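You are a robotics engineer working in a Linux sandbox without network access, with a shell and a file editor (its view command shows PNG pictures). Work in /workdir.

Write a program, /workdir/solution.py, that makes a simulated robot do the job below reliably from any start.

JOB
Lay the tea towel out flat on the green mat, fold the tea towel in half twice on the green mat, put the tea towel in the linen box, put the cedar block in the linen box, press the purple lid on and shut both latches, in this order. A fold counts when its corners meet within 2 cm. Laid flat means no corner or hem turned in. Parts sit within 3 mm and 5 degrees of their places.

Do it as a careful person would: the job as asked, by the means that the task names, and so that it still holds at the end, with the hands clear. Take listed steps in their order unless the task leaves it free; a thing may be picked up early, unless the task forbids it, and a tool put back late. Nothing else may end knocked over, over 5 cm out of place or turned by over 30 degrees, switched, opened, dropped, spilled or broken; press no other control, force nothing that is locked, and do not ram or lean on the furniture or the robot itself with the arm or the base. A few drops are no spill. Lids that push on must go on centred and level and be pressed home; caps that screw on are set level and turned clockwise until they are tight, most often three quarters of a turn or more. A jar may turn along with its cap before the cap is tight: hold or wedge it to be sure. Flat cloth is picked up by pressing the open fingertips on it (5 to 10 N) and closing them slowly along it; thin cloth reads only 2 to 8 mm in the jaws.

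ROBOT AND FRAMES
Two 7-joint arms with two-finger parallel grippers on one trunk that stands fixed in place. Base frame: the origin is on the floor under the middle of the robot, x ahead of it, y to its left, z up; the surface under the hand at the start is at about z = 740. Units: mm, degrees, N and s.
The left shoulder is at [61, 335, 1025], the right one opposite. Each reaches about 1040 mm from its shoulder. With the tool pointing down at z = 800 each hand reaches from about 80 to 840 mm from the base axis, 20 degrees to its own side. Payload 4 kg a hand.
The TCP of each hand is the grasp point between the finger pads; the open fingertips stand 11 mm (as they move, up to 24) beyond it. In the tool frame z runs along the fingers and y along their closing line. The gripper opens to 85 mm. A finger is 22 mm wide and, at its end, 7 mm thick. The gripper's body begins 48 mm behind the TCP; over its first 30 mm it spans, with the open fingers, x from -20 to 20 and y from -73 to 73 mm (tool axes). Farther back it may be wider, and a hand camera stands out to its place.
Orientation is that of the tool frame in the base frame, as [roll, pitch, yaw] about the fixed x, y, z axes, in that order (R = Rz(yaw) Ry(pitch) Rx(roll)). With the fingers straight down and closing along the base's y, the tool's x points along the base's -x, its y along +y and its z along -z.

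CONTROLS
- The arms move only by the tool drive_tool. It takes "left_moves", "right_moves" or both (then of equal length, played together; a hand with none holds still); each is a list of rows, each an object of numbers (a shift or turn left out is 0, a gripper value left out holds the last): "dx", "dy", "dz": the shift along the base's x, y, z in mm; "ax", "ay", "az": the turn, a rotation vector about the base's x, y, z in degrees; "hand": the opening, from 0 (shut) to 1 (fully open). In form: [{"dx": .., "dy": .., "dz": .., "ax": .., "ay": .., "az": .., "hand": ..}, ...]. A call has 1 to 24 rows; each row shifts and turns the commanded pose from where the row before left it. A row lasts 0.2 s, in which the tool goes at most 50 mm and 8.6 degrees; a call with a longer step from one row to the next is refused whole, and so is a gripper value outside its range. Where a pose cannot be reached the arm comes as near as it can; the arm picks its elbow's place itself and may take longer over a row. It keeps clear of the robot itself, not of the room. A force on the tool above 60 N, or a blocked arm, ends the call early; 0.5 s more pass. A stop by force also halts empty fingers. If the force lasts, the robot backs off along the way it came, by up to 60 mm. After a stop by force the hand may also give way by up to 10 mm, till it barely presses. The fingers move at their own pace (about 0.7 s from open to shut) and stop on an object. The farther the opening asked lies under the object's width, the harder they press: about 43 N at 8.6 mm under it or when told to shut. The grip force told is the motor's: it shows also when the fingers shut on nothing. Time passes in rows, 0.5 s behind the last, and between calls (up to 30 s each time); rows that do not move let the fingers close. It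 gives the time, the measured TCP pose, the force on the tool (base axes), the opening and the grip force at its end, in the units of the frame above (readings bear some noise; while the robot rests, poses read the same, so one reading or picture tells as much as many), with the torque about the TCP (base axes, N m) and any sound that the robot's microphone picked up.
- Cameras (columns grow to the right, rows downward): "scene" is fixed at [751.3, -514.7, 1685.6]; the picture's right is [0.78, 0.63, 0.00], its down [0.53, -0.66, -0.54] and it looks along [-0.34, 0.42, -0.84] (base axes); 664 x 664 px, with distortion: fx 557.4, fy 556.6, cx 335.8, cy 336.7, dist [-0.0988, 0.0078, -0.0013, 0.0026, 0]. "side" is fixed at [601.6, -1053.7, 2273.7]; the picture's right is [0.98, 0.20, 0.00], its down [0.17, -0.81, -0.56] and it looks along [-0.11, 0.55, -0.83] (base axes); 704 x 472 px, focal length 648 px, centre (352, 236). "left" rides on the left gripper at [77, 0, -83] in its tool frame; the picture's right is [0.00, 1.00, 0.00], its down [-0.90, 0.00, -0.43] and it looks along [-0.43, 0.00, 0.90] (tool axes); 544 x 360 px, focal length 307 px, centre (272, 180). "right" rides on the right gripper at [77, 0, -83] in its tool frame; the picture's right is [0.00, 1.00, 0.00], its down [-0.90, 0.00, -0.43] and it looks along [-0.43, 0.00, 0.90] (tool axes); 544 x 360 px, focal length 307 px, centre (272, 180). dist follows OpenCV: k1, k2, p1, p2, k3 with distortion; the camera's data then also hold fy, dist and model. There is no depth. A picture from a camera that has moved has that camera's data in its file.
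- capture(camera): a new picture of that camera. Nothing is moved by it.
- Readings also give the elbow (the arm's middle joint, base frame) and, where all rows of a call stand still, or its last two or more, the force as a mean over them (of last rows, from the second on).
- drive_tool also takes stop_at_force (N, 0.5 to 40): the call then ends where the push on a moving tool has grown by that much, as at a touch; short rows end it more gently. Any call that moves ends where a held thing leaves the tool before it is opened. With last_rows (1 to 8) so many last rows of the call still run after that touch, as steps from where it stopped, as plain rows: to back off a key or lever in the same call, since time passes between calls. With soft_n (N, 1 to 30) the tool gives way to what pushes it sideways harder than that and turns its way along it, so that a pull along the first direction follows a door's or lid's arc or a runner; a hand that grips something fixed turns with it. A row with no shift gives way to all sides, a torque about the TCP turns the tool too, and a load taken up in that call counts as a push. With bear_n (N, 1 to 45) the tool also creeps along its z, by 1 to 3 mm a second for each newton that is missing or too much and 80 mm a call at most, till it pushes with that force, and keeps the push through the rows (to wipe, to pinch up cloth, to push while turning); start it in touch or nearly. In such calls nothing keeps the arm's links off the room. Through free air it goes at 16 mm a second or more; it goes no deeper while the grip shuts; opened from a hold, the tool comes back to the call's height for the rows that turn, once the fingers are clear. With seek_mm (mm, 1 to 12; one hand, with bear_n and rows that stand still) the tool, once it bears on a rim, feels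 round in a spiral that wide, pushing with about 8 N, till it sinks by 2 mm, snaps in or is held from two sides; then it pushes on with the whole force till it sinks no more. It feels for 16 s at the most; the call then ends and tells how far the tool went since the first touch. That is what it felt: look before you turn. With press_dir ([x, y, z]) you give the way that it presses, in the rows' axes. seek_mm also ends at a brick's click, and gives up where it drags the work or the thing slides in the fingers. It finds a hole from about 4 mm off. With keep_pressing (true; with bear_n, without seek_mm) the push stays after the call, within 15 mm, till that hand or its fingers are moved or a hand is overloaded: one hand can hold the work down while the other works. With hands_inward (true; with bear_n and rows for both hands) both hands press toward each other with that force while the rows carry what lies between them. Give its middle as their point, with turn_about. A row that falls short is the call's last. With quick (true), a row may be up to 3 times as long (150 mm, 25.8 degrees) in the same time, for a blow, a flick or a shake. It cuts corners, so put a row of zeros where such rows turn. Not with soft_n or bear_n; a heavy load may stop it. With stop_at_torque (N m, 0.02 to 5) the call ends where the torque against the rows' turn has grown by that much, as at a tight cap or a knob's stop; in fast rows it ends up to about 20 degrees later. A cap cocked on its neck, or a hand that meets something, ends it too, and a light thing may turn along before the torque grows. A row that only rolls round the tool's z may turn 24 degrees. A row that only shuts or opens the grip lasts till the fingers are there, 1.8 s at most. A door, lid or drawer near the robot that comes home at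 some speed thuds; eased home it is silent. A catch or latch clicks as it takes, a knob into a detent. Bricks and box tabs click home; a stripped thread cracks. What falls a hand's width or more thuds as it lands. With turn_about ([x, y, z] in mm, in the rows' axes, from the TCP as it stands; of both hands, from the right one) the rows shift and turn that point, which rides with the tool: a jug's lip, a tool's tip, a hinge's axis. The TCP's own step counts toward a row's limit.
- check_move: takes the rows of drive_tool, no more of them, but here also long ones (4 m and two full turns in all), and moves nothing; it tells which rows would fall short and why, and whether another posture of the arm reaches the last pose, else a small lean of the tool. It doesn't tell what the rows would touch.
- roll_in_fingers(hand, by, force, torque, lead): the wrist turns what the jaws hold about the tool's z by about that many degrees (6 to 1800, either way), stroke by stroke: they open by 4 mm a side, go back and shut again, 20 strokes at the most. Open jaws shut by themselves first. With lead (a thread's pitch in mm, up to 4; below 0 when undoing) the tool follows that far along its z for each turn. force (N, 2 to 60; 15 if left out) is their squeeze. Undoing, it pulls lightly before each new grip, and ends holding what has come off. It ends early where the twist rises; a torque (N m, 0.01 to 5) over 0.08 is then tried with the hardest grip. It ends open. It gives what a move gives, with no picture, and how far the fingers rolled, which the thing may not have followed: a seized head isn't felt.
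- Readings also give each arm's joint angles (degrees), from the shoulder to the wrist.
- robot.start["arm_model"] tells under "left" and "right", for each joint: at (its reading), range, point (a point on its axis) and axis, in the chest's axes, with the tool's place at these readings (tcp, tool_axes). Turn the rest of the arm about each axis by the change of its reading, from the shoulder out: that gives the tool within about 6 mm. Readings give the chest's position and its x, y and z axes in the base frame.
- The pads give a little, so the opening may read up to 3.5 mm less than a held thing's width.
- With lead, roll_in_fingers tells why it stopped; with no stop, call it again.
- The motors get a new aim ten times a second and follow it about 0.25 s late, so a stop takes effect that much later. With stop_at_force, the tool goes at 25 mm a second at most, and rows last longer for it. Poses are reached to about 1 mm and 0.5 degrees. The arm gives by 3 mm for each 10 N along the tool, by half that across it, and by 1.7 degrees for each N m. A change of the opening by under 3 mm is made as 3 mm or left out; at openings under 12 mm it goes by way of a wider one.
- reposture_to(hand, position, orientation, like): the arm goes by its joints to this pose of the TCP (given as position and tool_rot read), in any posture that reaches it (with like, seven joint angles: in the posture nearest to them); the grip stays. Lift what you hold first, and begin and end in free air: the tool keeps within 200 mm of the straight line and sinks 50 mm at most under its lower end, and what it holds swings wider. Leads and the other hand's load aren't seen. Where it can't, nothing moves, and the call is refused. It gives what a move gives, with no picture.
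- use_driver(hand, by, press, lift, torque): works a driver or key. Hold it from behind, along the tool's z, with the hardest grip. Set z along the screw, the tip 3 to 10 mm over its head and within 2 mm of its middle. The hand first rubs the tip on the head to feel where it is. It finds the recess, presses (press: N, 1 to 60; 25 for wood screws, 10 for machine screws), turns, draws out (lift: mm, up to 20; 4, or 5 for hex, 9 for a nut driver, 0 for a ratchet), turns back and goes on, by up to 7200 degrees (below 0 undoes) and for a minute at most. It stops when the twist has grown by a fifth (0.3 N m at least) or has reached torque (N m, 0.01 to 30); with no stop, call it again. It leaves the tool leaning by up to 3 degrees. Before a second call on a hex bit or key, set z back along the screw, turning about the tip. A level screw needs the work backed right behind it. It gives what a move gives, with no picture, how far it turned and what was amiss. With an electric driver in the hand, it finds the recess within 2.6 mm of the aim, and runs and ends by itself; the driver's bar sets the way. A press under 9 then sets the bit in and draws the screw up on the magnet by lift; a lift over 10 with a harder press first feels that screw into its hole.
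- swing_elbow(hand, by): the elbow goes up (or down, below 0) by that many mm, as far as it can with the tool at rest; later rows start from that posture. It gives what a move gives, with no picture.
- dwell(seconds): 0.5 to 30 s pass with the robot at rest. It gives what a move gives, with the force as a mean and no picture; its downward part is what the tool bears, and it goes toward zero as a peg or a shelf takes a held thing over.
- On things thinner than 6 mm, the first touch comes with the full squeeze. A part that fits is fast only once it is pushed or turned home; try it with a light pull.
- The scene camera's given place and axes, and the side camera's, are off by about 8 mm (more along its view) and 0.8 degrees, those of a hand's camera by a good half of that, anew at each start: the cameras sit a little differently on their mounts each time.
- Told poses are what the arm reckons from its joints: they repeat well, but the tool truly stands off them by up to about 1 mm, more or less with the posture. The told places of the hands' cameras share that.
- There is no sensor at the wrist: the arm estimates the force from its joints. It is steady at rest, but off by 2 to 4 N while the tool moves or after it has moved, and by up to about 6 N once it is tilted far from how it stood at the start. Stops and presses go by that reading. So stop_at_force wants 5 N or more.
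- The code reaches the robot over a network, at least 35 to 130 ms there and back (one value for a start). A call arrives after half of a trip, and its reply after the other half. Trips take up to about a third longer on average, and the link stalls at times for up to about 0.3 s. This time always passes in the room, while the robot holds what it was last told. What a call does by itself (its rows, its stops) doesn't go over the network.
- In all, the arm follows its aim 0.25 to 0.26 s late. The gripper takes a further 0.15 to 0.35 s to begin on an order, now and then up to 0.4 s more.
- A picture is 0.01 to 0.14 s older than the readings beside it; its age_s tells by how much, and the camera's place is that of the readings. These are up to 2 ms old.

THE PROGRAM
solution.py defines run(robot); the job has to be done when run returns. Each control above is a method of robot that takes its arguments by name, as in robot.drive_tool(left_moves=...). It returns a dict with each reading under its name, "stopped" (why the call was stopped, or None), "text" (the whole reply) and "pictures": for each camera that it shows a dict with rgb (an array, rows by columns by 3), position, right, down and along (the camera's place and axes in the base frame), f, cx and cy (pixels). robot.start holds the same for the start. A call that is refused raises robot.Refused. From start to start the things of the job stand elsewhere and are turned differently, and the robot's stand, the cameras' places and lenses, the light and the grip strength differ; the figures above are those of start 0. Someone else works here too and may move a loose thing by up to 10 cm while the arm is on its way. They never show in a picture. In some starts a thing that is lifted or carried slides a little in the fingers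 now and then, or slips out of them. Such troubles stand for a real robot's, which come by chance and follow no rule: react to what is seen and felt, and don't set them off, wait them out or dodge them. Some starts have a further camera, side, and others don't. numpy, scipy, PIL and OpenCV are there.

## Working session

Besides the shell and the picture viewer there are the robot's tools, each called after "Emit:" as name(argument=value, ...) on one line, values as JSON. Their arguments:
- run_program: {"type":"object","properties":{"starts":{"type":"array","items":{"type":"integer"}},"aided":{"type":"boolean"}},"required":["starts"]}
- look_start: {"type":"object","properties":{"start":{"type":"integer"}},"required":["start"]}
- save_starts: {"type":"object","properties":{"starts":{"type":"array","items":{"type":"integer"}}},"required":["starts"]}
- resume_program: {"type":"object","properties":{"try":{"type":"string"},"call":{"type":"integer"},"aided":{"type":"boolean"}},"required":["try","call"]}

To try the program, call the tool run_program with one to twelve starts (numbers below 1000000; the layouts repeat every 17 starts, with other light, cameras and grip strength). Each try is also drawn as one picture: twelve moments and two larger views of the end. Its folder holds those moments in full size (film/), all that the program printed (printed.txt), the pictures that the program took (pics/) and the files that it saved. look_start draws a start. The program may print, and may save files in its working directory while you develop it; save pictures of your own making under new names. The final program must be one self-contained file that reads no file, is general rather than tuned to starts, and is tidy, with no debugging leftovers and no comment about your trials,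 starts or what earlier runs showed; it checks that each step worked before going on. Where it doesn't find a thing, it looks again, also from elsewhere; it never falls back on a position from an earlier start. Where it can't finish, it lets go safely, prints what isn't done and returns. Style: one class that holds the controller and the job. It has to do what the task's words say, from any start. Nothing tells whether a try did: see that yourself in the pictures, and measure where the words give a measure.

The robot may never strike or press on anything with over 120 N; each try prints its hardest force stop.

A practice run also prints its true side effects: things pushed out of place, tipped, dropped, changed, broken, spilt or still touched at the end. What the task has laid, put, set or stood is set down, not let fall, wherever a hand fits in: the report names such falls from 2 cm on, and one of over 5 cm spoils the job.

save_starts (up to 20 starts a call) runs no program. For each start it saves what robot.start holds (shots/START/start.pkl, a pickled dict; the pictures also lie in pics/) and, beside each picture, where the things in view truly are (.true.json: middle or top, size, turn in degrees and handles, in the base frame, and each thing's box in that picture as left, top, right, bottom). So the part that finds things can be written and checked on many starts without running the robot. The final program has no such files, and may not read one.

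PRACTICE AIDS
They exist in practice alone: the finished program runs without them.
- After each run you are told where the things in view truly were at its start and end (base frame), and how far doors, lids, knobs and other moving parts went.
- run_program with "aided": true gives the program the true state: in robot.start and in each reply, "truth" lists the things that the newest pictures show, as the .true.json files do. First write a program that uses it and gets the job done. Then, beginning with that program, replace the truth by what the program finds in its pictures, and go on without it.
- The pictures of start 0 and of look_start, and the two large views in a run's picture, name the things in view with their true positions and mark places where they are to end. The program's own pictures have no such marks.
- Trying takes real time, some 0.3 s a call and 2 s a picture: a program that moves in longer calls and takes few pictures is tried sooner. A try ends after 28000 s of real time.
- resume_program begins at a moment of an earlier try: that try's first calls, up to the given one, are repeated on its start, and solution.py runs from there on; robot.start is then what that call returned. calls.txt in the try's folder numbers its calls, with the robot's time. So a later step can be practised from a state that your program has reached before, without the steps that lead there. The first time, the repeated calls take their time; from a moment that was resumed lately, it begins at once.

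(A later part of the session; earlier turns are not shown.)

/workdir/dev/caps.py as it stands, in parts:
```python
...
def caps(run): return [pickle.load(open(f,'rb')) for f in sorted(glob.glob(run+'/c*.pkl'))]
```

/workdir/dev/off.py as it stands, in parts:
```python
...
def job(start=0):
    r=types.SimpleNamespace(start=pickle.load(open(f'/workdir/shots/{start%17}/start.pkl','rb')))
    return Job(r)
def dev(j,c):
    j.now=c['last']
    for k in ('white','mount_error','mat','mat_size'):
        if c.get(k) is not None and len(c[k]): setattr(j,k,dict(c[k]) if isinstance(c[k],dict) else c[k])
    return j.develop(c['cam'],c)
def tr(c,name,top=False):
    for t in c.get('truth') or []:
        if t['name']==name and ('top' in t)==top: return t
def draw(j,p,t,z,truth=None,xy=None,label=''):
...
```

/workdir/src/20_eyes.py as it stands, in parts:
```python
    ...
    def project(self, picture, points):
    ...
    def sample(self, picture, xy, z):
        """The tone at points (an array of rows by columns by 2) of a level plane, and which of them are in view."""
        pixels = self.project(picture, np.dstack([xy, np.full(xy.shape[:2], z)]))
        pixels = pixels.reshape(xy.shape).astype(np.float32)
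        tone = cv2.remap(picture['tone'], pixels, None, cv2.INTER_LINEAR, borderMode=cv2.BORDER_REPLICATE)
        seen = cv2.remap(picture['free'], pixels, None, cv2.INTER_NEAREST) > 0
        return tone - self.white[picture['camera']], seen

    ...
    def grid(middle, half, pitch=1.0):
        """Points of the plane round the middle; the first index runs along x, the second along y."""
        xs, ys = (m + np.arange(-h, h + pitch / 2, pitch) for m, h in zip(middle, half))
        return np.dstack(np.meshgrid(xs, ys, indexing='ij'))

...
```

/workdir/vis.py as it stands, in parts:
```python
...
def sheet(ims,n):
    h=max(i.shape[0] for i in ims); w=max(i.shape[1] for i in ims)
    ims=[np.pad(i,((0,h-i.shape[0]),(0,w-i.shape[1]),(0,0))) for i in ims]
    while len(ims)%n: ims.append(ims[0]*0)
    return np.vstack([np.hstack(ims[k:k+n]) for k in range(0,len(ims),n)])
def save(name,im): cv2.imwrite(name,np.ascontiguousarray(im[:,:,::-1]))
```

```bash
cd /workdir && cat src/50_towel.py dev/devjob.py dev/lib9.py
```

```text
    # ---------------------------------------------------------------- handling cloth

    def plan_pinch(self, hand, place, closing, swing=0.0):
        """The pose at which the fingertips stand on the place and close along the heading `closing`,
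        with room in the wrist to turn on by `swing`. It leans only across that line, so both fingers touch."""
        best = None
        for slant in (0, 15, -15, 30, -30, 45, -45):
            for yaw in (closing + slant + 90, closing + slant - 90):
                winding = self.winding(hand, place, yaw)
                lean = self.least_lean(hand, place + [0, 0, PINCH_HEIGHT + 25], toward(yaw), 26)
                if lean is None or max(abs(winding), abs(winding + swing)) > 160:
                    continue
                cost = abs(slant) + norm(lean) + 0.05 * max(abs(winding), abs(winding + swing))
                if best is None or cost < best[0]:
                    fingers = tool_axes(yaw, lean)[:, 2]
                    edge = np.r_[unit(lean) * 6, 0.19 * norm(lean)]
                    best = cost, self.aim(hand, place - fingers * PINCH_HEIGHT + edge, yaw, lean)

    def pinch(self, poses, width=PINCH_WIDTH, force=7):
        """Presses the open fingertips on the cloth and shuts them slowly along it."""
        self.move({hand: shifted(pose, dz=8) for hand, pose in poses.items()}, opening=width, step=25)
        rows = [{}] * 5 + [{'dx': 0.02, 'hand': float(w / 85)} for w in np.linspace(width, 0, 8)[1:]] + [{'hand': 0}]
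        self.drive({hand: rows for hand in poses}, bear_n=force, press_dir=[0, 0, -1])

    def holds_cloth(self, hand):
        return self.opening(hand) > 0.7

    def smooth_out(self, hands, width=PINCH_WIDTH + 8, force=4):
        """Sets pinched cloth down and opens the fingers along it, which draws the pinch flat again."""
        self.drive({hand: [{}] * 3 for hand in hands}, bear_n=force, press_dir=[0, 0, -1])
        rows = [{'dx': 0.02, 'hand': float(w / 85)} for w in np.linspace(0, width, 7)[1:]] + [{}]
        self.drive({hand: rows for hand in hands})
        self.lift(hands, 70, step=25)

    def span(self):
        return norm(self.pose('left')[:2] - self.pose('right')[:2])

    def draw_taut(self):
        """Moves the hands apart till the cloth between them pulls; returns the span, or None if it never does."""
        stopped_at = None
        while all(map(self.holds_cloth, SIDE)) and self.span() < LONGEST_SPAN:
            way = unit(self.pose('left')[:2] - self.pose('right')[:2]) * min(60, (LONGEST_SPAN + 4 - self.span()) / 2)
            self.move({hand: shifted(self.pose(hand), *(side * way)) for hand, side in SIDE.items()}, step=4, stop_at_force=5)
            self.trace('taut')
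            if self.now['stopped']:
                if stopped_at is not None and self.span() < stopped_at + 14:
                    return self.span() if all(map(self.holds_cloth, SIDE)) else None
                stopped_at = self.span()
        return None

    def pair_poses(self, yaws, span, x, y, z):
        """Poses of both hands in a line along the mat, with their middle at x, y and the fingertips at z over it."""
        poses = {}
        for hand, side in SIDE.items():
            place = self.on_mat(x, y + side * span / 2, z + PINCH_HEIGHT)
            poses[hand] = self.aim(hand, place, yaws[hand])
            poses[hand][3] = yaws[hand]
        return poses

    def move_pair(self, yaws, span, y, course, **options):
        stations = [self.pair_poses(yaws, span, x, y, z) for x, z in course]
        return self.move({hand: [station[hand] for station in stations] for hand in SIDE}, **options)

    def lay_by_two(self, tips, towel):
        """Takes the towel by two tips, draws it taut in the air and lays it on the mat by dragging."""
        line = tips['left']['place'] - tips['right']['place']
        poses, yaws = {}, {}
        for hand, side in SIDE.items():
            tip = tips[hand]
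            slant = wrap(heading(tip['inward']) - heading(-side * line))
            swing = wrap(self.mat[2] + 90 - heading(line)) + np.clip(slant, -50, 50) - slant
            poses[hand] = self.plan_pinch(hand, self.pinch_place(tip), heading(tip['inward']), swing)
            if poses[hand] is None:
                return
            yaws[hand] = poses[hand][3] + swing
        trail = 1 if (towel['middle'] - tips['left']['place']) @ [line[1], -line[0]] > 0 else -1
        self.travel({hand: [self.level(hand), self.above(hand, pose, 130)] for hand, pose in poses.items()}, opening=PINCH_WIDTH)
        self.pinch(poses)
        self.trace('pinched')
        self.move({hand: self.above(hand, self.pose(hand), 50) for hand in SIDE}, settle=2)
        self.trace('lifted')
        holding = [hand for hand in SIDE if self.holds_cloth(hand)]
        if len(holding) < 2:
            self.move({hand: shifted(poses[hand], dz=5) for hand in holding} or {'left': self.pose('left')})
            self.grip(SIDE, PINCH_WIDTH)
            self.move({hand: self.above(hand, self.pose(hand), 90) for hand in SIDE})
            return
        span = self.span()
        self.move({hand: [self.above(hand, self.pose(hand), 100), pose]
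                   for hand, pose in self.pair_poses(yaws, min(span, 400) - 6, 30, 10, 330).items()})
        span = self.draw_taut() or self.span()
        self.say('span', span, 'trail', trail)
        self.peek('taut')
        span -= 8
        if span > 365:
            self.move_pair(yaws, span, 12, [(-180, 240), (-180, 195), (-60, 110), (80, 40), (135, 20), (140, 4)], step=35)
        elif trail > 0:
            self.move_pair(yaws, span, 0, [(230, 270), (220, 215), (90, 120), (-40, 45), (-100, 20), (-105, 4)], step=35)
        else:
            self.move_pair(yaws, span, 0, [(-185, 270), (-180, 215), (-70, 120), (60, 45), (115, 20), (120, 4)], step=35)
        self.smooth_out(SIDE)

    def pinch_place(self, tip):
        xy = tip['place'] + tip['inward'] * PINCH_DEPTH
        over_mat = np.all(np.abs(self.mat_coordinates(xy)) < self.mat_size / 2)
        return np.r_[xy, (MAT_Z if over_mat else TABLE_Z) + 2]

    def lay_by_one(self, tip):
        """Lifts the towel by one tip till it hangs free and drags it down across the mat."""
        place = self.pinch_place(tip)
        hand = 'left' if self.mat_coordinates(place)[1] > -20 else 'right'
        side = SIDE[hand]
        swing = wrap(self.mat[2] - side * 55 - heading(tip['inward']))
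        pose = self.plan_pinch(hand, place, heading(tip['inward']), swing)
        if pose is None:
            return
        self.travel({hand: [self.level(hand), self.above(hand, pose, 130)], other: self.rest_pose(other)}, opening=PINCH_WIDTH)
        self.pinch({hand: pose})
        self.trace('pinched')
        self.move({hand: self.above(hand, self.pose(hand), 110)}, settle=1)
        self.trace('lifted')
        if self.holds_cloth(hand):
            course = [(230, -60, 470), (220, -70, 410), (110, -50, 330), (0, 50, 170), (-90, 150, 40), (-105, 170, 20), (-108, 173, 4)]
            way = [self.aim(hand, self.on_mat(x, side * y, z + PINCH_HEIGHT), 0) for x, y, z in course]
            for station in way:
                station[3] = pose[3] + swing
            self.move({hand: way}, step=35)
            self.smooth_out([hand])

    def look_at_mat(self):
        self.travel({'left': [self.level('left'), self.view_pose('left', self.on_mat(0, 0), 450, 180)],
                     'right': [self.level('right'), self.rest_pose('right')]}, opening=0)
        return self.see_towel(self.shoot('left'), self.mat[:2] + [30, 0], (220, 270), MAT_Z + 2)

    def spot_towel(self, pictures):
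        xy = self.grid(self.mat[:2] + [150, 0], (350, 450), 2)
        votes = np.zeros(xy.shape[:2], np.float32)
        for picture in pictures:
            tone, seen = self.sample(picture, xy, TABLE_Z + 20)
            linen = cv2.blur((self.shows('linen', tone) & seen).astype(np.float32), (25, 25))
            votes += (self.shows('stripe', tone) & seen) * (linen > 0.15)
        votes = cv2.GaussianBlur(votes, (0, 0), 30)
        return xy[np.unravel_index(votes.argmax(), votes.shape)] if votes.max() > 0.01 else None

    def look_at_heap(self, place):
        hand = 'left' if place[1] > self.mat[1] - 30 else 'right'
        other = 'right' if hand == 'left' else 'left'
        for height, tilt in ((300, 0), (300, -10), (260, -15)):
            pose = self.view_pose(hand, np.r_[place, TABLE_Z], height, self.bearing(hand, place) * 0.5 + 180, tilt)
            if self.reaches(hand, pose[:3], pose[4:]):
                break
        self.travel({hand: [self.level(hand), pose], other: [self.level(other), self.rest_pose(other)]}, opening=0)
        return self.see_towel(self.shoot(hand), place, (200, 230), TABLE_Z + 2)

    def choose_pair(self, towel):
        best = None
        for left in towel['tips']:
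            for right in towel['tips']:
                line = left['place'] - right['place']
                if norm(line) < 225 or abs(wrap(heading(line) - 90)) > 55:
                    continue
                score = left['score'] * right['score'] * np.interp(norm(line), (225, 300, 355, 385, 410), (0.6, 0.7, 1, 1, 0.65))
                if best is None or score > best[0]:
                    best = score, dict(left=left, right=right)
        return best[1] if best and best[0] > 0.25 else None


import time, pickle
class Dev(Job):
    def __init__(s, robot):
        s.logf = open('log.txt', 'w', buffering=1); s.t0 = time.time(); s.n = 0; s.truth = {}
        for t in robot.start.get('truth') or []: s.truth[t['name'] + ('_top' if 'top' in t else '')] = t
        if 'arm_model' not in robot.start:
            robot.start['arm_model'] = {h: {'point': [0, [61, 335 * k, 0]]} for h, k in SIDE.items()}
        super().__init__(robot)
    def restore(s, st):
        s.white = {k: np.array(v) for k, v in st['white'].items()}; s.mount_error = {k: np.array(v) for k, v in st['mount_error'].items()}
        s.mat = np.array(st['mat']); s.mat_size = np.array(st['mat_size'])
    def say(s, *a):
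        f = lambda x: np.round(x, 1).tolist() if isinstance(x, (np.ndarray, float)) else x
        print(f"[{s.now['time_s']:.0f}s {time.time()-s.t0:.0f}r]", *map(f, a), file=s.logf)
    def trace(s, tag, hands=('left', 'right')):
        L = s.now
        s.say(tag, *[f"{h[0].upper()} {np.round(s.pose(h)).astype(int).tolist()} z={L[h+'_position'][2]} F={L[h+'_ft_force']} w={L[h+'_gripper_width']} g={L[h+'_gripper_force']:.0f}".replace(', ', ',') for h in hands], (L['stopped'] or '')[8:40])
    def drive(s, rows, **o):
        ok = super().drive(rows, **o)
        t = s.now['text'].split('time_s')[0].strip()
        if (t or not ok) and 'as much as was asked' not in (s.now['stopped'] or ''): s.say('NOTE', (t or s.now['stopped'])[:260].replace('\n', ' | '))
        for k in s.now:
            if 'sound' in k or 'heard' in k or 'micro' in k: s.say('SOUND', k, s.now[k])
        return ok
    def move(s, ways, *a, **o):
        ok = super().move(ways, *a, **o)
        if not ok and not s.now['stopped']:
            for h, w in ways.items():
                e = s.pose(h) - np.atleast_2d(w)[-1]
                if norm(e[:3]) > 10 or norm(e[3:]) > 5: s.say('SHORT', h, np.atleast_2d(w)[-1], 'err', e, [int(v) for v in s.now[h + '_joint angles']])
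        return ok
    def shoot(s, cam, tag=''):
        rep = s.robot.capture(camera=cam); p = rep['pictures'][cam]
        for t in rep.get('truth') or []: s.truth[t['name'] + ('_top' if 'top' in t else '')] = t
        s.n += 1
        tag = tag or sys._getframe(1).f_code.co_name
        t = [t for t in rep.get('truth') or [] if t['name'] == 'tea towel']
        s.say('cap', s.n, cam, tag, *([str(np.array(t[0]['own_corners'], int).tolist()).replace(' ', ''), t[0]['lies_open'], t[0]['top_z']] if t and tag != 'calibrate' else []))
        q = s.develop(cam, p)
        pickle.dump(dict(p, truth=rep.get('truth'), tag=tag, cam=cam, last={k: v for k, v in s.now.items() if k not in ('pictures', 'text', 'truth')},
                         white=s.white, mount_error=s.mount_error, mat=s.mat, mat_size=s.mat_size, box=getattr(s, 'box', None)), open(f'c{s.n:03d}.pkl', 'wb'))
        return q
    def tl(s, cam='scene', tag='x'):
        s.shoot(cam, tag); T = s.truth
        if T: s.say(tag, 'lid', T['linen box lid']['centre'], T['linen box lid']['yaw'], T['linen box lid']['tilt'], 'box', T['linen box']['centre'], T['linen box']['yaw'], 'latches', T['linen box right latch']['now'], T['linen box left latch']['now'])
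    def peek(s, tag): s.shoot('scene', tag)
import sys
ST={'white': {'scene': [0.036, 0.035, 4.627], 'right': [0.005, 0.028, 5.103], 'left': [0.021, 0.023, 4.918], 'side': [-0.086, 0.038, 4.585]}, 'mount_error': {'left': [4.967, 3.402, -4.354, 0.185, -0.129, -0.054], 'right': [3.332, -0.45, 2.471, -0.346, 0.607, 0.267]}, 'mat': [440.76, 30.33, -0.13], 'mat_size': [317.4, 449.46]}
def C(s): return np.array(s.truth['tea towel']['own_corners'])[:, :2]
def taut(s, force=4):
    way = unit(s.pose('left')[:2] - s.pose('right')[:2]) * 40
    s.move({hand: shifted(s.pose(hand), *(side * way)) for hand, side in SIDE.items()}, step=4, stop_at_force=force)
    s.trace('taut')
def pairat(s, yaws, head, span, x, y, z):
    out = {}
    for h, side in SIDE.items():
        q = np.array([x, y]) + side * span / 2 * toward(head)
        out[h] = s.aim(h, s.on_mat(*q, z + 24), yaws[h]); out[h][3] = yaws[h]
    return out
def course(s, yaws, head, span, pts, **o):
    st = [pairat(s, yaws, head, span, *p) for p in pts]
    return s.move({h: [q[h] for q in st] for h in SIDE}, **o)
def press(s, hands, force=7):
    t = s.now['time_s']
    s.drive({h: [{}] * 7 for h in hands}, bear_n=force, press_dir=[0, 0, -1]); s.trace('down %.1f' % (s.now['time_s'] - t), hands)
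def ext(w): return np.interp(w, (0, 20, 36, 44, 60, 85), (24.1, 23.9, 22.8, 21.8, 19, 11))
def pinch(s, poses, width, force=7):
    s.move({hand: shifted(pose, dz=6) for hand, pose in poses.items()}, opening=width, step=25)
    press(s, poses, force); t = s.now['time_s']
    ws = [width] + list(np.arange(width - 6, 12, -6)) + [0]
    rows = [{'dx': 0.3 * (-1) ** k, 'dz': float(ext(b) - ext(a)), 'hand': float(b / 85)} for k, (a, b) in enumerate(zip(ws, ws[1:]))] + [{}] * 3
    s.drive({hand: rows for hand in poses})
    s.trace('pinched %.1f' % (s.now['time_s'] - t), poses)
def sweep(s, h, edge, inward, width, step=2.5, force=8, gap=4, share=1.0, shove=0):
    tilt = lambda w: math.degrees(math.asin(step / (max(w, 14) + 7)))
    base = s.plan_pinch(h, np.r_[edge + inward * (width / 2 - gap - shove), MAT_Z + 2], heading(inward))
    def at(w, d=shove):
        p = base.copy(); p[4:] += inward * tilt(w)
        p[:2] += inward * (d + (width - w) / 2 * share - 22 * math.sin(math.radians(tilt(w))))
        p[2] = MAT_Z + ext(w) + step / 2
        return p
    s.travel({h: [s.level(h), s.above(h, at(width, 0), 100), shifted(at(width, 0), dz=6)]}, opening=width)
    press(s, [h], force); t = s.now['time_s']
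    ws = [width] + list(np.arange(width - 8, 12, -8)) + [0]
    pre = [s.row(at(width, 0), at(width, shove / 3))] * 3 if shove else []
    s.drive({h: pre + [dict(s.row(at(a), at(b)), hand=float(b / 85)) for a, b in zip(ws, ws[1:])] + [{}] * 3})
    s.trace('swept %.1f' % (s.now['time_s'] - t), [h])
def tip_pose(s, h, tip, yaw, lean, w):
    p = np.r_[np.asarray(tip, float) - ext(w) * tool_axes(yaw, lean)[:, 2], yaw, lean]; return p
def tilt_pinch(s, h, edge, inward, yaw, width=44, shove=12, tilt=15, force=6, start=2):
    z = MAT_Z + 3
    def at(d, t, w, dz=0): return tip_pose(s, h, np.r_[edge + inward * (start + d), z + dz], yaw, -inward * t, w)
    s.travel({h: [s.level(h), s.above(h, at(0, -3, width), 100), at(0, -3, width, 6)]}, opening=width)
    press(s, [h], force); t = s.now['time_s']
    ws = list(np.arange(width - 6, 12, -6)) + [0]
    seq = [(shove * k / 3, -3, width) for k in range(4)] + [(shove, -3 + (tilt + 3) * k / 3, width) for k in (1, 2, 3)] + [(shove + 0.3 * (-1) ** k, tilt, w) for k, w in enumerate(ws)]
    rows = [dict(s.row(at(*a), at(*b)), hand=float(b[2] / 85)) for a, b in zip(seq, seq[1:])]
    s.drive({h: rows[:6]}); s.trace('tilted', [h]); s.shoot(h)
    s.drive({h: rows[6:] + [{}] * 3})
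    s.trace('tiltpinched %.1f' % (s.now['time_s'] - t), [h])
    s.move({h: at(shove, 0, 0, 12)}, step=6)
def fold1(s, off, end=8):
    c = C(s); poses = {}; yaws = {}
    for h, a, b, o in (('left', 3, 2, 0), ('right', 0, 1, 3)):
        e1 = unit(c[b] - c[a]); e2 = np.array([e1[1], -e1[0]]); e2 *= np.sign(e2 @ (c[o] - c[a]))
        poses[h] = s.plan_pinch(h, np.r_[(c[a] + c[b]) / 2 + e2 * 13 - e1 * off, 745], heading(e1)); yaws[h] = poses[h][3]
    s.travel({'left': [s.level('left'), s.above('left', poses['left'], 130)]}, opening=44)
    s.travel({'right': [s.level('right'), s.above('right', poses['right'], 130)]}, opening=44)
    pinch(s, poses, 44)
    course(s, yaws, 0, s.span(), [(0, 20, 60), (0, 50, 190), (0, 150, 215)], step=30)
    taut(s); span = s.span() - 4
    course(s, yaws, 0, span, [(0, 110, 185), (0, 25, 120), (0, -65, 45), (0, -100, end)], step=25)
    s.grip(SIDE, 20)
    s.move({h: [shifted(s.pose(h), 0, -6, 10), shifted(s.pose(h), 0, -15, 60)] for h in SIDE}, step=15)
    s.travel({'right': [s.level('right'), s.rest_pose('right')]})
    s.look_at_mat()
```

```bash
cd /workdir && echo ---e27; tail -n 27 dev/e27.py; echo ---e30; tail -n 24 dev/e30.py; echo ---e13; cat dev/e13.py; echo; cat dev/off.py dev/sh.py
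```

```text
---e27
    s.travel({'right': [s.level('right'), s.rest_pose('right')]})
    s.look_at_mat()
def run(robot):
    s = Dev(robot); s.restore(ST)
    try:
        x = 439
        R = s.aim('right', [x, -128 + 10, 768], -270, (0, 0))
        L = s.aim('left', [x, 70 - 17, 768], 270, (0, 0))
        s.travel({'left': [s.level('left'), shifted(L, dz=100), shifted(L, dz=6)]}, opening=44)
        press(s, ['left'], 5)
        s.drive({'left': [{'dy': -6}] * 7}); s.shoot('left')
        s.drive({'left': [{'dz': 10}] * 2 + [{'dy': 20, 'dz': 10}] * 2}); s.shoot('left')
        L = tip_pose(s, 'left', [x, 64, 745], 270, (0, 8), 44)
        pinch(s, {'left': L}, 44); s.shoot('left')
        s.move({'left': tip_pose(s, 'left', [x, 64, 760], 270, (0, 0), 0)}, step=8); s.shoot('left')
        s.travel({'right': [s.level('right'), shifted(R, dz=100)]}, opening=44)
        pinch(s, {'right': R}, 44)
        yaws = {h: s.pose(h)[3] for h in SIDE}; y = (s.pose('left')[1] + s.pose('right')[1]) / 2 - 30
        span = s.span(); y += 40
        course(s, yaws, 90, span, [(-10, y - 20, 60)], step=15); s.trace('up')
        course(s, yaws, 90, span, [(-30, y, 130), (-130, y, 160)], step=30); s.trace('up'); s.peek('drape')
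        course(s, yaws, 90, span, [(-110, y, 135), (-40, y, 98), (30, y, 55), (85, y, 22), (110, y, 12)], step=25); s.trace('laid')
        s.grip(SIDE, 24)
        s.move({h: [shifted(s.pose(h), 6, 0, 10), shifted(s.pose(h), 15, 0, 60)] for h in SIDE}, step=15)
        s.look_at_mat()
    except Exception:
        import traceback; s.say(traceback.format_exc())
---e30
    s.travel({'right': [s.level('right'), s.rest_pose('right')]})
    s.look_at_mat()
def run(robot):
    s = Dev(robot); s.restore(ST)
    try:
        P = {'left': tip_pose(s, 'left', [556, 104, 751], 90, (0, 0), 0), 'right': tip_pose(s, 'right', [556, -78, 751], -270, (0, 0), 0)}
        s.travel({h: [shifted(p, dz=110)] for h, p in P.items()}, opening=44); s.shoot('left'); s.shoot('right')
        s.move(P, step=20); s.grip(SIDE, 0); s.trace('shut')
        span = s.span()
        def st(x, y, z, turn, lean):
            u = toward(90 + turn)
            return {h: tip_pose(s, h, np.r_[np.array([x, y]) + k * u * span / 2, 744 + z], P[h][3] + turn, toward(-70) * lean * (k > 0), 0) for h, k in SIDE.items()}
        def go(pts, **o):
            q = [st(*p) for p in pts]; return s.move({h: [k[h] for k in q] for h in SIDE}, **o)
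        go([(535, 13, 60, 0, 0), (490, 13, 170, 0, 0)], step=25); s.trace('up'); s.peek('up')
        B = np.array([474, -332.]); u = toward(-96)
        go([(*(B + u * -230), 200, 84, 0), (*(B + u * -140), 175, 84, 0)], step=30); s.trace('over'); s.peek('over')
        go([(*(B + u * a), z, 84, l) for a, z, l in ((-80, 140, 5), (-20, 85, 10), (30, 35, 13), (48, 10, 14))], step=20); s.trace('in'); s.peek('in')
        s.grip(SIDE, 24)
        s.move({h: [shifted(s.pose(h), *(u * 4), 10), shifted(s.pose(h), *(u * 4), 110)] for h in SIDE}, step=20)
        s.travel({'left': s.rest_pose('left')})
        s.travel({'right': s.view_pose('right', np.r_[B, 744], 330, -180)}, opening=0); s.shoot('right')
    except Exception:
        import traceback; s.say(traceback.format_exc())
---e13
ST={'white': {'scene': [0.035999998450279236, 0.03500000014901161, 4.626999855041504], 'right': [0.004999999888241291, 0.02800000086426735, 5.103000164031982], 'left': [0.020999999716877937, 0.023000000044703484, 4.918000221252441], 'side': [-0.0860000029206276, 0.03799999877810478, 4.585000038146973]}, 'mount_error': {'left': [4.967, 3.402, -4.354, 0.185, -0.129, -0.054], 'right': [3.332, -0.45, 2.471, -0.346, 0.607, 0.267]}, 'mat': [440.76, 30.33, -0.13], 'mat_size': [317.4, 449.46]}
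def pinch(s, poses, width, force=7, pace=5):
    s.move({hand: shifted(pose, dz=8) for hand, pose in poses.items()}, opening=width, step=25)
    rows = [{}] * 5 + [{'dx': 0.02, 'hand': float(w / 85)} for w in np.arange(width - pace, 12, -pace)] + [{'hand': 0}, {}, {}, {}]
    s.drive({hand: rows for hand in poses}, bear_n=force, press_dir=[0, 0, -1])
    s.trace('pinched')
def C(s): return np.array(s.truth['tea towel']['own_corners'])[:, :2]
def taut(s, force=4):
    way = unit(s.pose('left')[:2] - s.pose('right')[:2]) * 40
    s.move({hand: shifted(s.pose(hand), *(side * way)) for hand, side in SIDE.items()}, step=4, stop_at_force=force)
    s.trace('taut')
def pinch(s, poses, width, force=7, pace=6):
    s.move({hand: shifted(pose, dz=6) for hand, pose in poses.items()}, opening=width, step=25)
    rows = [{}] * 4 + [{'dx': 0.4 * (-1) ** k, 'hand': float(w / 85)} for k, w in enumerate(np.arange(width - pace, 12, -pace))] + [{'hand': 0}, {}]
    t = s.now['time_s']
    s.drive({hand: rows for hand in poses}, bear_n=force, press_dir=[0, 0, -1])
    s.trace('pinched %.1f' % (s.now['time_s'] - t))
def pinch(s, poses, width, force=7):
    s.move({hand: shifted(pose, dz=6) for hand, pose in poses.items()}, opening=width, step=25)
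    rows = [{}] * 4 + [{'dx': 0.4 * (-1) ** k, 'hand': float(w / 85)} for k, w in enumerate(np.linspace(width, 0, 4)[1:])] + [{}]
    t = s.now['time_s']
    s.drive({hand: rows for hand in poses}, bear_n=force, press_dir=[0, 0, -1])
    s.trace('pinched %.1f' % (s.now['time_s'] - t))
def stroke(s, jobs, width=0, force=4):
    poses = {h: s.plan_pinch(h, np.r_[a, 744], heading(b - a) + 90 * (width > 0)) for h, (a, b) in jobs.items()}
    s.travel({h: [s.above(h, s.pose(h), max(0, 830 - s.pose(h)[2])), s.above(h, p, 60), shifted(p, dz=8)] for h, p in poses.items()}, opening=width)
    n = int(max(norm(b - a) for a, b in jobs.values()) / 8) + 1
    t = s.now['time_s']
    s.drive({h: [{}] * 4 + [{'dx': float((b - a)[0] / n), 'dy': float((b - a)[1] / n)}] * n for h, (a, b) in jobs.items()}, bear_n=force, press_dir=[0, 0, -1])
    s.trace('stroked %.1f' % (s.now['time_s'] - t))
    s.lift(jobs, 60, step=30)
def pairat(s, yaws, head, span, x, y, z):
    out = {}
    for h, side in SIDE.items():
        q = np.array([x, y]) + side * span / 2 * toward(head)
        out[h] = s.aim(h, s.on_mat(*q, z + 24), yaws[h]); out[h][3] = yaws[h]
    return out
def course(s, yaws, head, span, pts, **o):
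    st = [pairat(s, yaws, head, span, *p) for p in pts]
    return s.move({h: [q[h] for q in st] for h in SIDE}, **o)
def run(robot):
    s = Dev(robot); s.restore(ST)
    try:
        I = np.array([[314, 237], [321, -150], [598, -150], [590, 243.]]); c = np.array([[0, 0], [0, 0], [593, -150], [579, 210.]])
        D = np.array([[1, -1], [1, 1], [-1, 1], [-1, -1]]) / 2 ** .5
        stroke(s, {h: (c[k] + D[k] * 11, I[k] + D[k] * 9) for h, k in (('left', 3), ('right', 2))}, 0, 5)
        s.look_at_mat(); c = C(s); poses = {}; yaws = {}
        for h, a, b, o in (('left', 3, 2, 0), ('right', 0, 1, 3)):
            e1 = unit(c[b] - c[a]); e2 = np.array([e1[1], -e1[0]]); e2 *= np.sign(e2 @ (c[o] - c[a]))
            poses[h] = s.plan_pinch(h, np.r_[(c[a] + c[b]) / 2 + e2 * 13, 745], heading(e1)); yaws[h] = poses[h][3]
        s.say(poses['left'], poses['right'])
        s.travel({'left': [s.level('left'), s.above('left', poses['left'], 130)]}, opening=44)
        s.travel({'right': [s.level('right'), s.above('right', poses['right'], 130)]}, opening=44)
        pinch(s, poses, 44)
        course(s, yaws, 0, s.span(), [(0, 30, 190), (0, 95, 215)], step=30)
        taut(s); span = s.span() - 4; s.peek('drape')
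        course(s, yaws, 0, span, [(0, 45, 180), (0, -30, 115), (0, -110, 40), (0, -140, 8)], step=25)
        s.grip(SIDE, 20)
        s.move({h: [shifted(s.pose(h), 0, -6, 10), shifted(s.pose(h), 0, -15, 60)] for h in SIDE}, step=15)
        s.travel({'right': [s.level('right'), s.rest_pose('right')]})
        s.look_at_mat(); c = C(s)
        x = c[:, 0].mean()
        poses = {'left': s.plan_pinch('left', np.r_[x, c[:, 1].mean() - 13, 745], 90), 'right': s.plan_pinch('right', np.r_[x, 30 - 158 + 13, 745], 90)}
        yaws = {h: p[3] for h, p in poses.items()}; y = (poses['left'][1] + poses['right'][1]) / 2 - 30
        s.travel({h: [s.level(h), s.above(h, p, 130)] for h, p in poses.items()}, opening=46)
        pinch(s, poses, 46); s.shoot('left'); s.shoot('right')
        course(s, yaws, 90, s.span(), [(-20, y, 140), (-80, y, 160)], step=30)
        taut(s); span = s.span() - 4; s.peek('drape')
        course(s, yaws, 90, span, [(-40, y, 125), (15, y, 72), (60, y, 30), (80, y, 10)], step=25)
        s.grip(SIDE, 24)
        s.move({h: [shifted(s.pose(h), 6, 0, 10), shifted(s.pose(h), 15, 0, 60)] for h in SIDE}, step=15)
        s.look_at_mat()
    except Exception:
        import traceback; s.say(traceback.format_exc())

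import sys,glob,pickle,types; sys.path.insert(0,'/workdir'); sys.path.insert(0,'/workdir/dev')
from vis import *
from caps import caps
src=''.join(open(f).read() for f in sorted(glob.glob('/workdir/src/*.py')))
ns={}; exec(compile(src,'sol','exec'),ns); globals().update({k:v for k,v in ns.items() if not k.startswith('__')})
def job(start=0):
    r=types.SimpleNamespace(start=pickle.load(open(f'/workdir/shots/{start%17}/start.pkl','rb')))
    return Job(r)
def dev(j,c):
    j.now=c['last']
    for k in ('white','mount_error','mat','mat_size'):
        if c.get(k) is not None and len(c[k]): setattr(j,k,dict(c[k]) if isinstance(c[k],dict) else c[k])
    return j.develop(c['cam'],c)
def tr(c,name,top=False):
    for t in c.get('truth') or []:
        if t['name']==name and ('top' in t)==top: return t
def draw(j,p,t,z,truth=None,xy=None,label=''):
    xy=t['xy'] if t else xy
    uv=j.project(p,np.dstack([xy,np.full(xy.shape[:2],z)])).reshape(xy.shape).astype(np.float32)
    im=cv2.remap(p['rgb'],uv,None,cv2.INTER_LINEAR)
    o=xy[0,0]
    P=lambda q:(int(round(q[1]-o[1])),int(round(q[0]-o[0])))
    if t:
        for q,h in zip(t['outline'],t['hidden']): im[P(q)[::-1]]=(255,0,255) if h else (255,140,0)
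        for k in t['tips']:
            if k['score']>.15:
                cv2.line(im,P(k['place']),P(k['place']+k['inward']*20),(255,0,0),1)
                cv2.putText(im,f"{k['score']:.1f}",P(k['place']-k['inward']*14+[4,-10]),0,.4,(255,255,0),1)
    if truth:
        for i,q in enumerate(truth['own_corners']):
            cv2.circle(im,P(q),3,(0,255,255),1); cv2.putText(im,str(i),P(np.add(q[:2],[-3,3])),0,.4,(0,200,255),1)
    cv2.putText(im,label,(3,14),0,.5,(255,255,0),1)
    return im
import sys; sys.path.insert(0,'/workdir/dev')
from off import *
# usage: sh.py RUN tags|cams|all size ncols [numbers]   (square crops round the mat; look_at_* shown from above)
run,cam=sys.argv[1],sys.argv[2].split(','); size=int(sys.argv[3]); n=int(sys.argv[4]); only=[int(v) for v in sys.argv[5].split(',')] if len(sys.argv)>5 else None
ims=[]
for r in sorted(glob.glob(f'runs/{run}*'),key=lambda r:int(r.split('start')[1])):
    s=int(r.split('start')[1]); j=job(s); row=[]
    for i,c in enumerate(caps(r)):
        if only and i+1 not in only: continue
        if c['tag']!='calibrate' and (c['cam'] in cam or c['tag'] in cam or 'all' in cam):
            p=dev(j,c); H=size*3//4
            if c['tag'].startswith('look_at') and j.mat is not None:
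                mid=j.mat[:2]+[15,0] if c['tag']!='look_at_heap' else j.on_plane(p,[[272,140]],740)[0]
                xy=j.grid(mid,(195,260)); im=draw(j,p,None,745,tr(c,'tea towel'),xy) if 0 else None
                uv=j.project(p,np.dstack([xy,np.full(xy.shape[:2],745)])).reshape(xy.shape).astype(np.float32)
                im=cv2.remap(p['rgb'],uv,None,cv2.INTER_LINEAR)[::-1,::-1]
            elif c['cam'] in ('scene','side'):
                u,v=project(c,[[j.mat[0],j.mat[1]-(250 if c["tag"] in ("over","in","box") else 0),830]])[0].astype(int); a=np.pad(c['rgb'],((200,200),(200,200),(0,0)))
                im=a[v+200-120:v+200+120,u+200-160:u+200+160]
            else: im=c['rgb'][:,32:512]
            im=cv2.resize(im,(size,H),interpolation=cv2.INTER_AREA if im.shape[1]>size else cv2.INTER_CUBIC)
            im=np.clip(im*(170/np.percentile(im,90)),0,255).astype(np.uint8)
            cv2.putText(im,f"{s}:{i+1} {c['tag']}",(3,14),0,.45,(255,255,0),1); row.append(im)
    if row: ims+=row+([row[0]*0]*(-len(row)%n) if len(row)>1 else [])
save('v/a.png',sheet(ims,n))
```

```bash
cd /workdir; nproc; free -g
```

```text
2
               total        used        free      shared  buff/cache   available
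Mem:               3           0           3           0           0           3
Swap:              0           0           0
```

```bash
cd /workdir && cat dev/e33.py | head -50; cat dev/caps.py vis.py | head -60; cat src/60_things.py | sed -n 95,136p
```

```text
def tl(s, cam='scene', tag='x'):
    s.shoot(cam, tag); T = s.truth
    s.say(tag, 'lid', T['linen box lid']['centre'], T['linen box lid']['yaw'], T['linen box lid']['tilt'], 'box', T['linen box']['centre'], T['linen box']['yaw'], 'latches', T['linen box right latch']['now'], T['linen box left latch']['now'])
def run(robot):
    s = Dev(robot)
    try:
        s.find_mat(); s.calibrate()
        s.pack_block(); s.say('block', s.truth['cedar block']['centre'], s.truth['cedar block']['tilt'])
        lid = s.find('lid', s.see_lid, 400, 180)
        s.take_lid('left', lid, TABLE_Z); tl(s)
        p = s.pose('left'); q = s.lid_pose('left', np.r_[s.on_mat(0, -20)[:2], s.mat[2]], MAT_Z); q[2] = p[2]
        s.move({'left': q}, step=30); s.let_go('left', 42); tl(s)
        box = s.find_box(); b2 = s.see_box(s.look_at('right', box, 370, -270), box); s.say('box', box, b2); box = (box + b2) / 2
        s.take_lid('right', np.r_[q[:2], s.mat[2]], MAT_Z); tl(s)
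        p = s.pose('right'); q = s.lid_pose('right', box, MAT_Z); q[2] = p[2] + 70
        s.move({'right': [shifted(p, dz=70), q]}, step=30); tl(s); s.shoot('right')
        s.lift(['right'], -45, step=2, stop_at_force=6); s.trace('lid down', ['right']); tl(s)
        s.grip(['right'], 42); s.lift(['right'], 110); tl(s, 'right')
        s.move({'right': s.at_tip('right', np.r_[box[:2], 830], q[3], (0, 0), 0)}, opening=0)
        for f in (8, 20, 35):
            s.drive({'right': [{}] * 8}, bear_n=f, press_dir=[0, 0, -1]); s.trace('press', ['right']); tl(s)
        s.lift(['right'], 100); tl(s)
        for way in (box[2], box[2] + 180):
            out = toward(way); side = toward(box[2] - 90)
            pts = [(200, 860), (200, 772), (192, 772), (190, 778), (190, 792), (186, 802), (178, 806), (170, 806)]
            lean = None
            for d in sorted(range(-45, 46, 3), key=abs):
                P = [s.at_tip('right', np.r_[box[:2] + out * r, z], box[2] - 180, side * d, 0) for r, z in pts]
                if all(s.reaches('right', p[:3], p[4:]) for p in P): break
            s.say('lean', d)
            s.go({'right': P[0]}, opening=0); s.move({'right': P[1:3]}, step=20); tl(s)
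            s.move({'right': P[3:5]}, step=5); s.trace('l', ['right']); tl(s)
            s.move({'right': P[5:7]}, step=5); s.trace('l', ['right']); tl(s)
            s.move({'right': P[7]}, step=5); s.trace('l', ['right']); tl(s)
            s.move({'right': shifted(P[7], *(-out * 7))}, step=2); s.trace('l', ['right']); tl(s)
            s.move({'right': [P[6], P[0]]})
        s.look_at('right', box, 370, -90); tl(s)
    except Exception:
        import traceback; s.say(traceback.format_exc())
import sys,glob,pickle; sys.path.insert(0,'/workdir')
from vis import *
def caps(run): return [pickle.load(open(f,'rb')) for f in sorted(glob.glob(run+'/c*.pkl'))]
import numpy as np, cv2, json, pickle
def project(p, P):
    P=np.atleast_2d(np.asarray(P,float))-np.asarray(p['position'])
    z=P@np.asarray(p['along']); x=P@np.asarray(p['right'])/z; y=P@np.asarray(p['down'])/z
    if p.get('dist') is not None:
        k1,k2,p1,p2,k3=p['dist']; r2=x*x+y*y; f=1+k1*r2+k2*r2*r2+k3*r2**3
        x,y=x*f+2*p1*x*y+p2*(r2+2*x*x), y*f+p1*(r2+2*y*y)+2*p2*x*y
    return np.stack([p['cx']+p['f']*x, p['cy']+p.get('fy',p['f'])*y],1)
def ortho(p, x0,x1,y0,y1,z,s=1.0):
    # rows: x decreasing downward (robot at bottom), cols: y decreasing rightward
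    xs=np.arange(x1,x0,-1/s); ys=np.arange(y1,y0,-1/s)
    X,Y=np.meshgrid(xs,ys,indexing='ij')
    uv=project(p,np.stack([X.ravel(),Y.ravel(),np.full(X.size,z)],1)).astype(np.float32)-0.5
    return cv2.remap(p['rgb'],uv[:,0].reshape(X.shape),uv[:,1].reshape(X.shape),cv2.INTER_CUBIC)
def load(path):
    p=json.load(open(path[:-4]+'.json')); p['rgb']=cv2.imread(path)[:,:,::-1].copy(); return p
def sheet(ims,n):
    h=max(i.shape[0] for i in ims); w=max(i.shape[1] for i in ims)
    ims=[np.pad(i,((0,h-i.shape[0]),(0,w-i.shape[1]),(0,0))) for i in ims]
    while len(ims)%n: ims.append(ims[0]*0)
    return np.vstack([np.hstack(ims[k:k+n]) for k in range(0,len(ims),n)])
def save(name,im): cv2.imwrite(name,np.ascontiguousarray(im[:,:,::-1]))
                edge = np.percentile(out, 98)
                ends.append(turn2(heading(way)) @ [edge, np.percentile(aside[out > edge - 14], [3, 97]).mean()])
            return np.r_[np.mean(ends, 0), wrap(heading(ends[0] - ends[1]), 180)]
        return None

    def look_at(self, hand, place, height, yaw=None):
        """Takes a picture of a place from above, or from as near to that as the hand reaches."""
        yaw = self.bearing(hand, place) + 180 if yaw is None else yaw
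        for lower, tilt in ((0, 0), (0, -10), (40, -15), (80, -25), (0, 15), (0, 30), (0, 0)):
            pose = self.view_pose(hand, np.r_[place[:2], TABLE_Z], height - lower, yaw, tilt)
            if self.reaches(hand, pose[:3], pose[4:]):
                break
        self.go({hand: pose}, opening={hand: 0})
        return self.shoot(hand)

    def guesses(self, name, see):
        """Where to look for a thing: where it was last seen, where the fixed cameras show it, and then everywhere."""
        if name in self.places:
            yield self.places[name]
        yield from [place for place in map(see, self.first_pictures) if place is not None][:1]
        self.go({})
        for camera in set(self.robot.start['pictures']) - set(SIDE):
            place = see(self.shoot(camera))
            if place is not None:
                yield place
        for y, x in itertools.product((350, 0, -350), (420, 700)):
            place = see(self.look_at(self.nearer_hand((x, y)), (x, y), 450))
            if place is not None:
                yield place

    def find(self, name, see, height, yaw=None):
        """Finds a thing and measures its place with a hand's camera."""
        for guess in self.guesses(name, see):
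            hand = self.nearer_hand(guess)
            picture = self.look_at(hand, guess, height, yaw and yaw * SIDE[hand])
            place = see(picture, guess)
            if place is None and (guess := see(picture)) is not None:
                place = see(self.look_at(hand, guess, height, yaw and yaw * SIDE[hand]), guess)
            if place is not None:
                self.places[name] = place
                return place
        raise Unfinished(f'the {name} was not found')
```

```bash
cd /workdir && cat > dev/t_heap.py <<'EOF'
import sys; sys.path.insert(0,'/workdir/dev')
from off import *
ims=[]
for r in sorted(glob.glob('runs/032*'),key=lambda r:int(r.split('start')[1])):
    s=int(r.split('start')[1]); j=job(s); cs=caps(r)
    c=cs[8]; p=dev(j,c); T=tr(c,'tea towel'); mid=np.mean(T['own_corners'],0)[:2]
    xy=j.grid(T['centre'][:2],(160,190))
    im=draw(j,p,None,742,T,xy,str(s))
    ims.append(np.clip(im*(190/np.percentile(im,90)),0,255).astype(np.uint8))
save('v/a.png',sheet(ims,4))
EOF
python3 dev/t_heap.py
```

```text
(no output)
```

View /workdir/v/a.png

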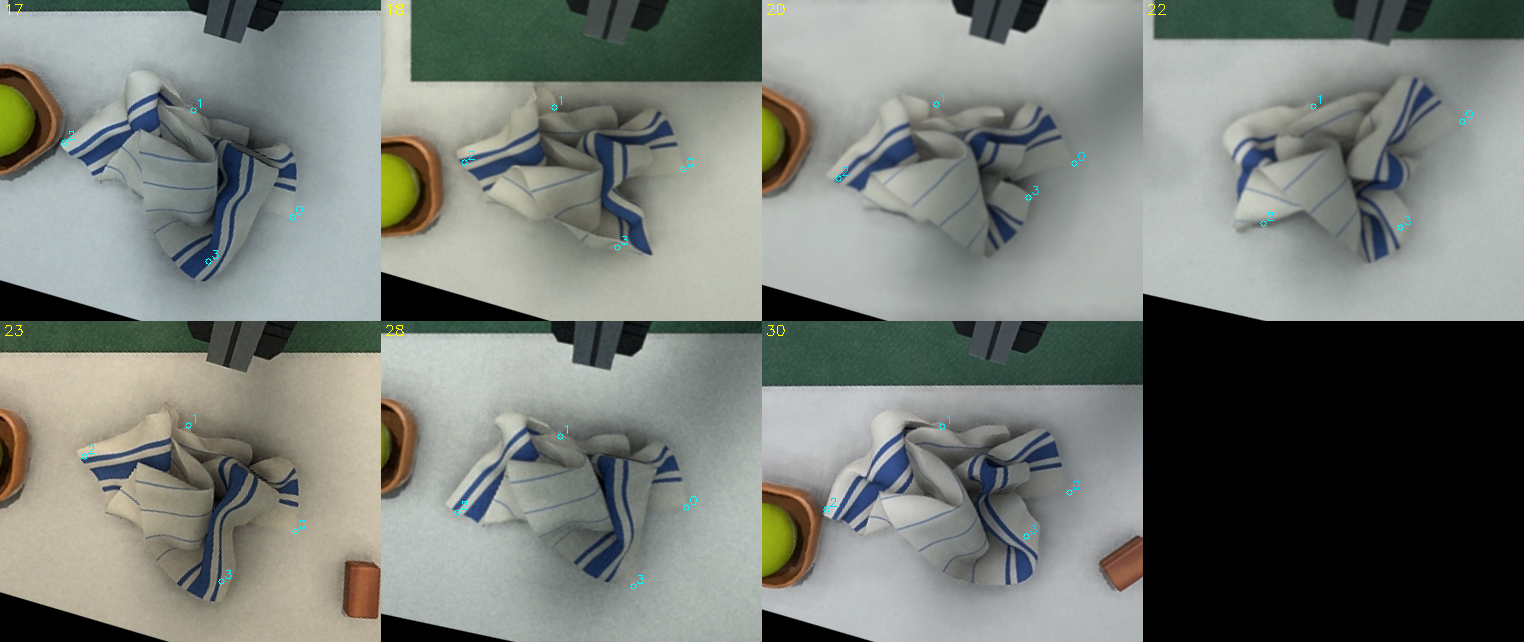

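```bash
cd /workdir && cat > dev/t_heap.py <<'EOF'
import sys; sys.path.insert(0,'/workdir/dev')
from off import *
rows=[[],[],[],[]]
for r in sorted(glob.glob('runs/032*'),key=lambda r:int(r.split('start')[1])):
    s=int(r.split('start')[1]); j=job(s); cs=caps(r)
    for k,c in enumerate((cs[8],cs[10])):
        p=dev(j,c); T=tr(c,'tea towel') or T
        xy=j.grid(np.array(T['own_corners'][0][:2])+[-15,-15],(55,55),0.5)
        uv=j.project(p,np.dstack([xy,np.full(xy.shape[:2],742)])).reshape(xy.shape).astype(np.float32)
        im=cv2.remap(p['rgb'],uv,None,cv2.INTER_LINEAR); im=np.clip(im*(190/np.percentile(im,90)),0,255).astype(np.uint8)
        tone,seen=j.sample(p,xy,742)
        w=cv2.GaussianBlur(tone[...,0],(0,0),1.5)
        g=np.clip(100+w*900,0,255).astype(np.uint8); g=np.dstack([g]*3)
        for q in (im,g): cv2.circle(q,(140,140),3,(0,255,255),1)
        rows[2*k].append(im); rows[2*k+1].append(g)
    print(s,T['own_corners'])
save('v/a.png',sheet(sum(rows,[]),7))
EOF
python3 dev/t_heap.py
```

```text
17 [[757.0, 39.0, 742.0], [650.0, -60.0, 741.0], [682.0, -189.0, 742.0], [801.0, -45.0, 741.0]]
18 [[689.0, 80.0, 742.0], [627.0, -49.0, 741.0], [682.0, -139.0, 741.0], [767.0, 14.0, 742.0]]
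20 [[715.0, 52.0, 742.0], [656.0, -86.0, 742.0], [730.0, -184.0, 741.0], [749.0, 6.0, 741.0]]
22 [[732.0, 114.0, 742.0], [717.0, -35.0, 741.0], [834.0, -85.0, 741.0], [838.0, 52.0, 741.0]]
23 [[730.0, 59.0, 742.0], [624.0, -48.0, 741.0], [655.0, -152.0, 741.0], [780.0, -15.0, 741.0]]
28 [[824.0, 157.0, 742.0], [753.0, 31.0, 741.0], [829.0, -72.0, 741.0], [903.0, 104.0, 741.0]]
30 [[657.0, 72.0, 742.0], [591.0, -55.0, 741.0], [674.0, -171.0, 741.0], [701.0, 29.0, 741.0]]
```

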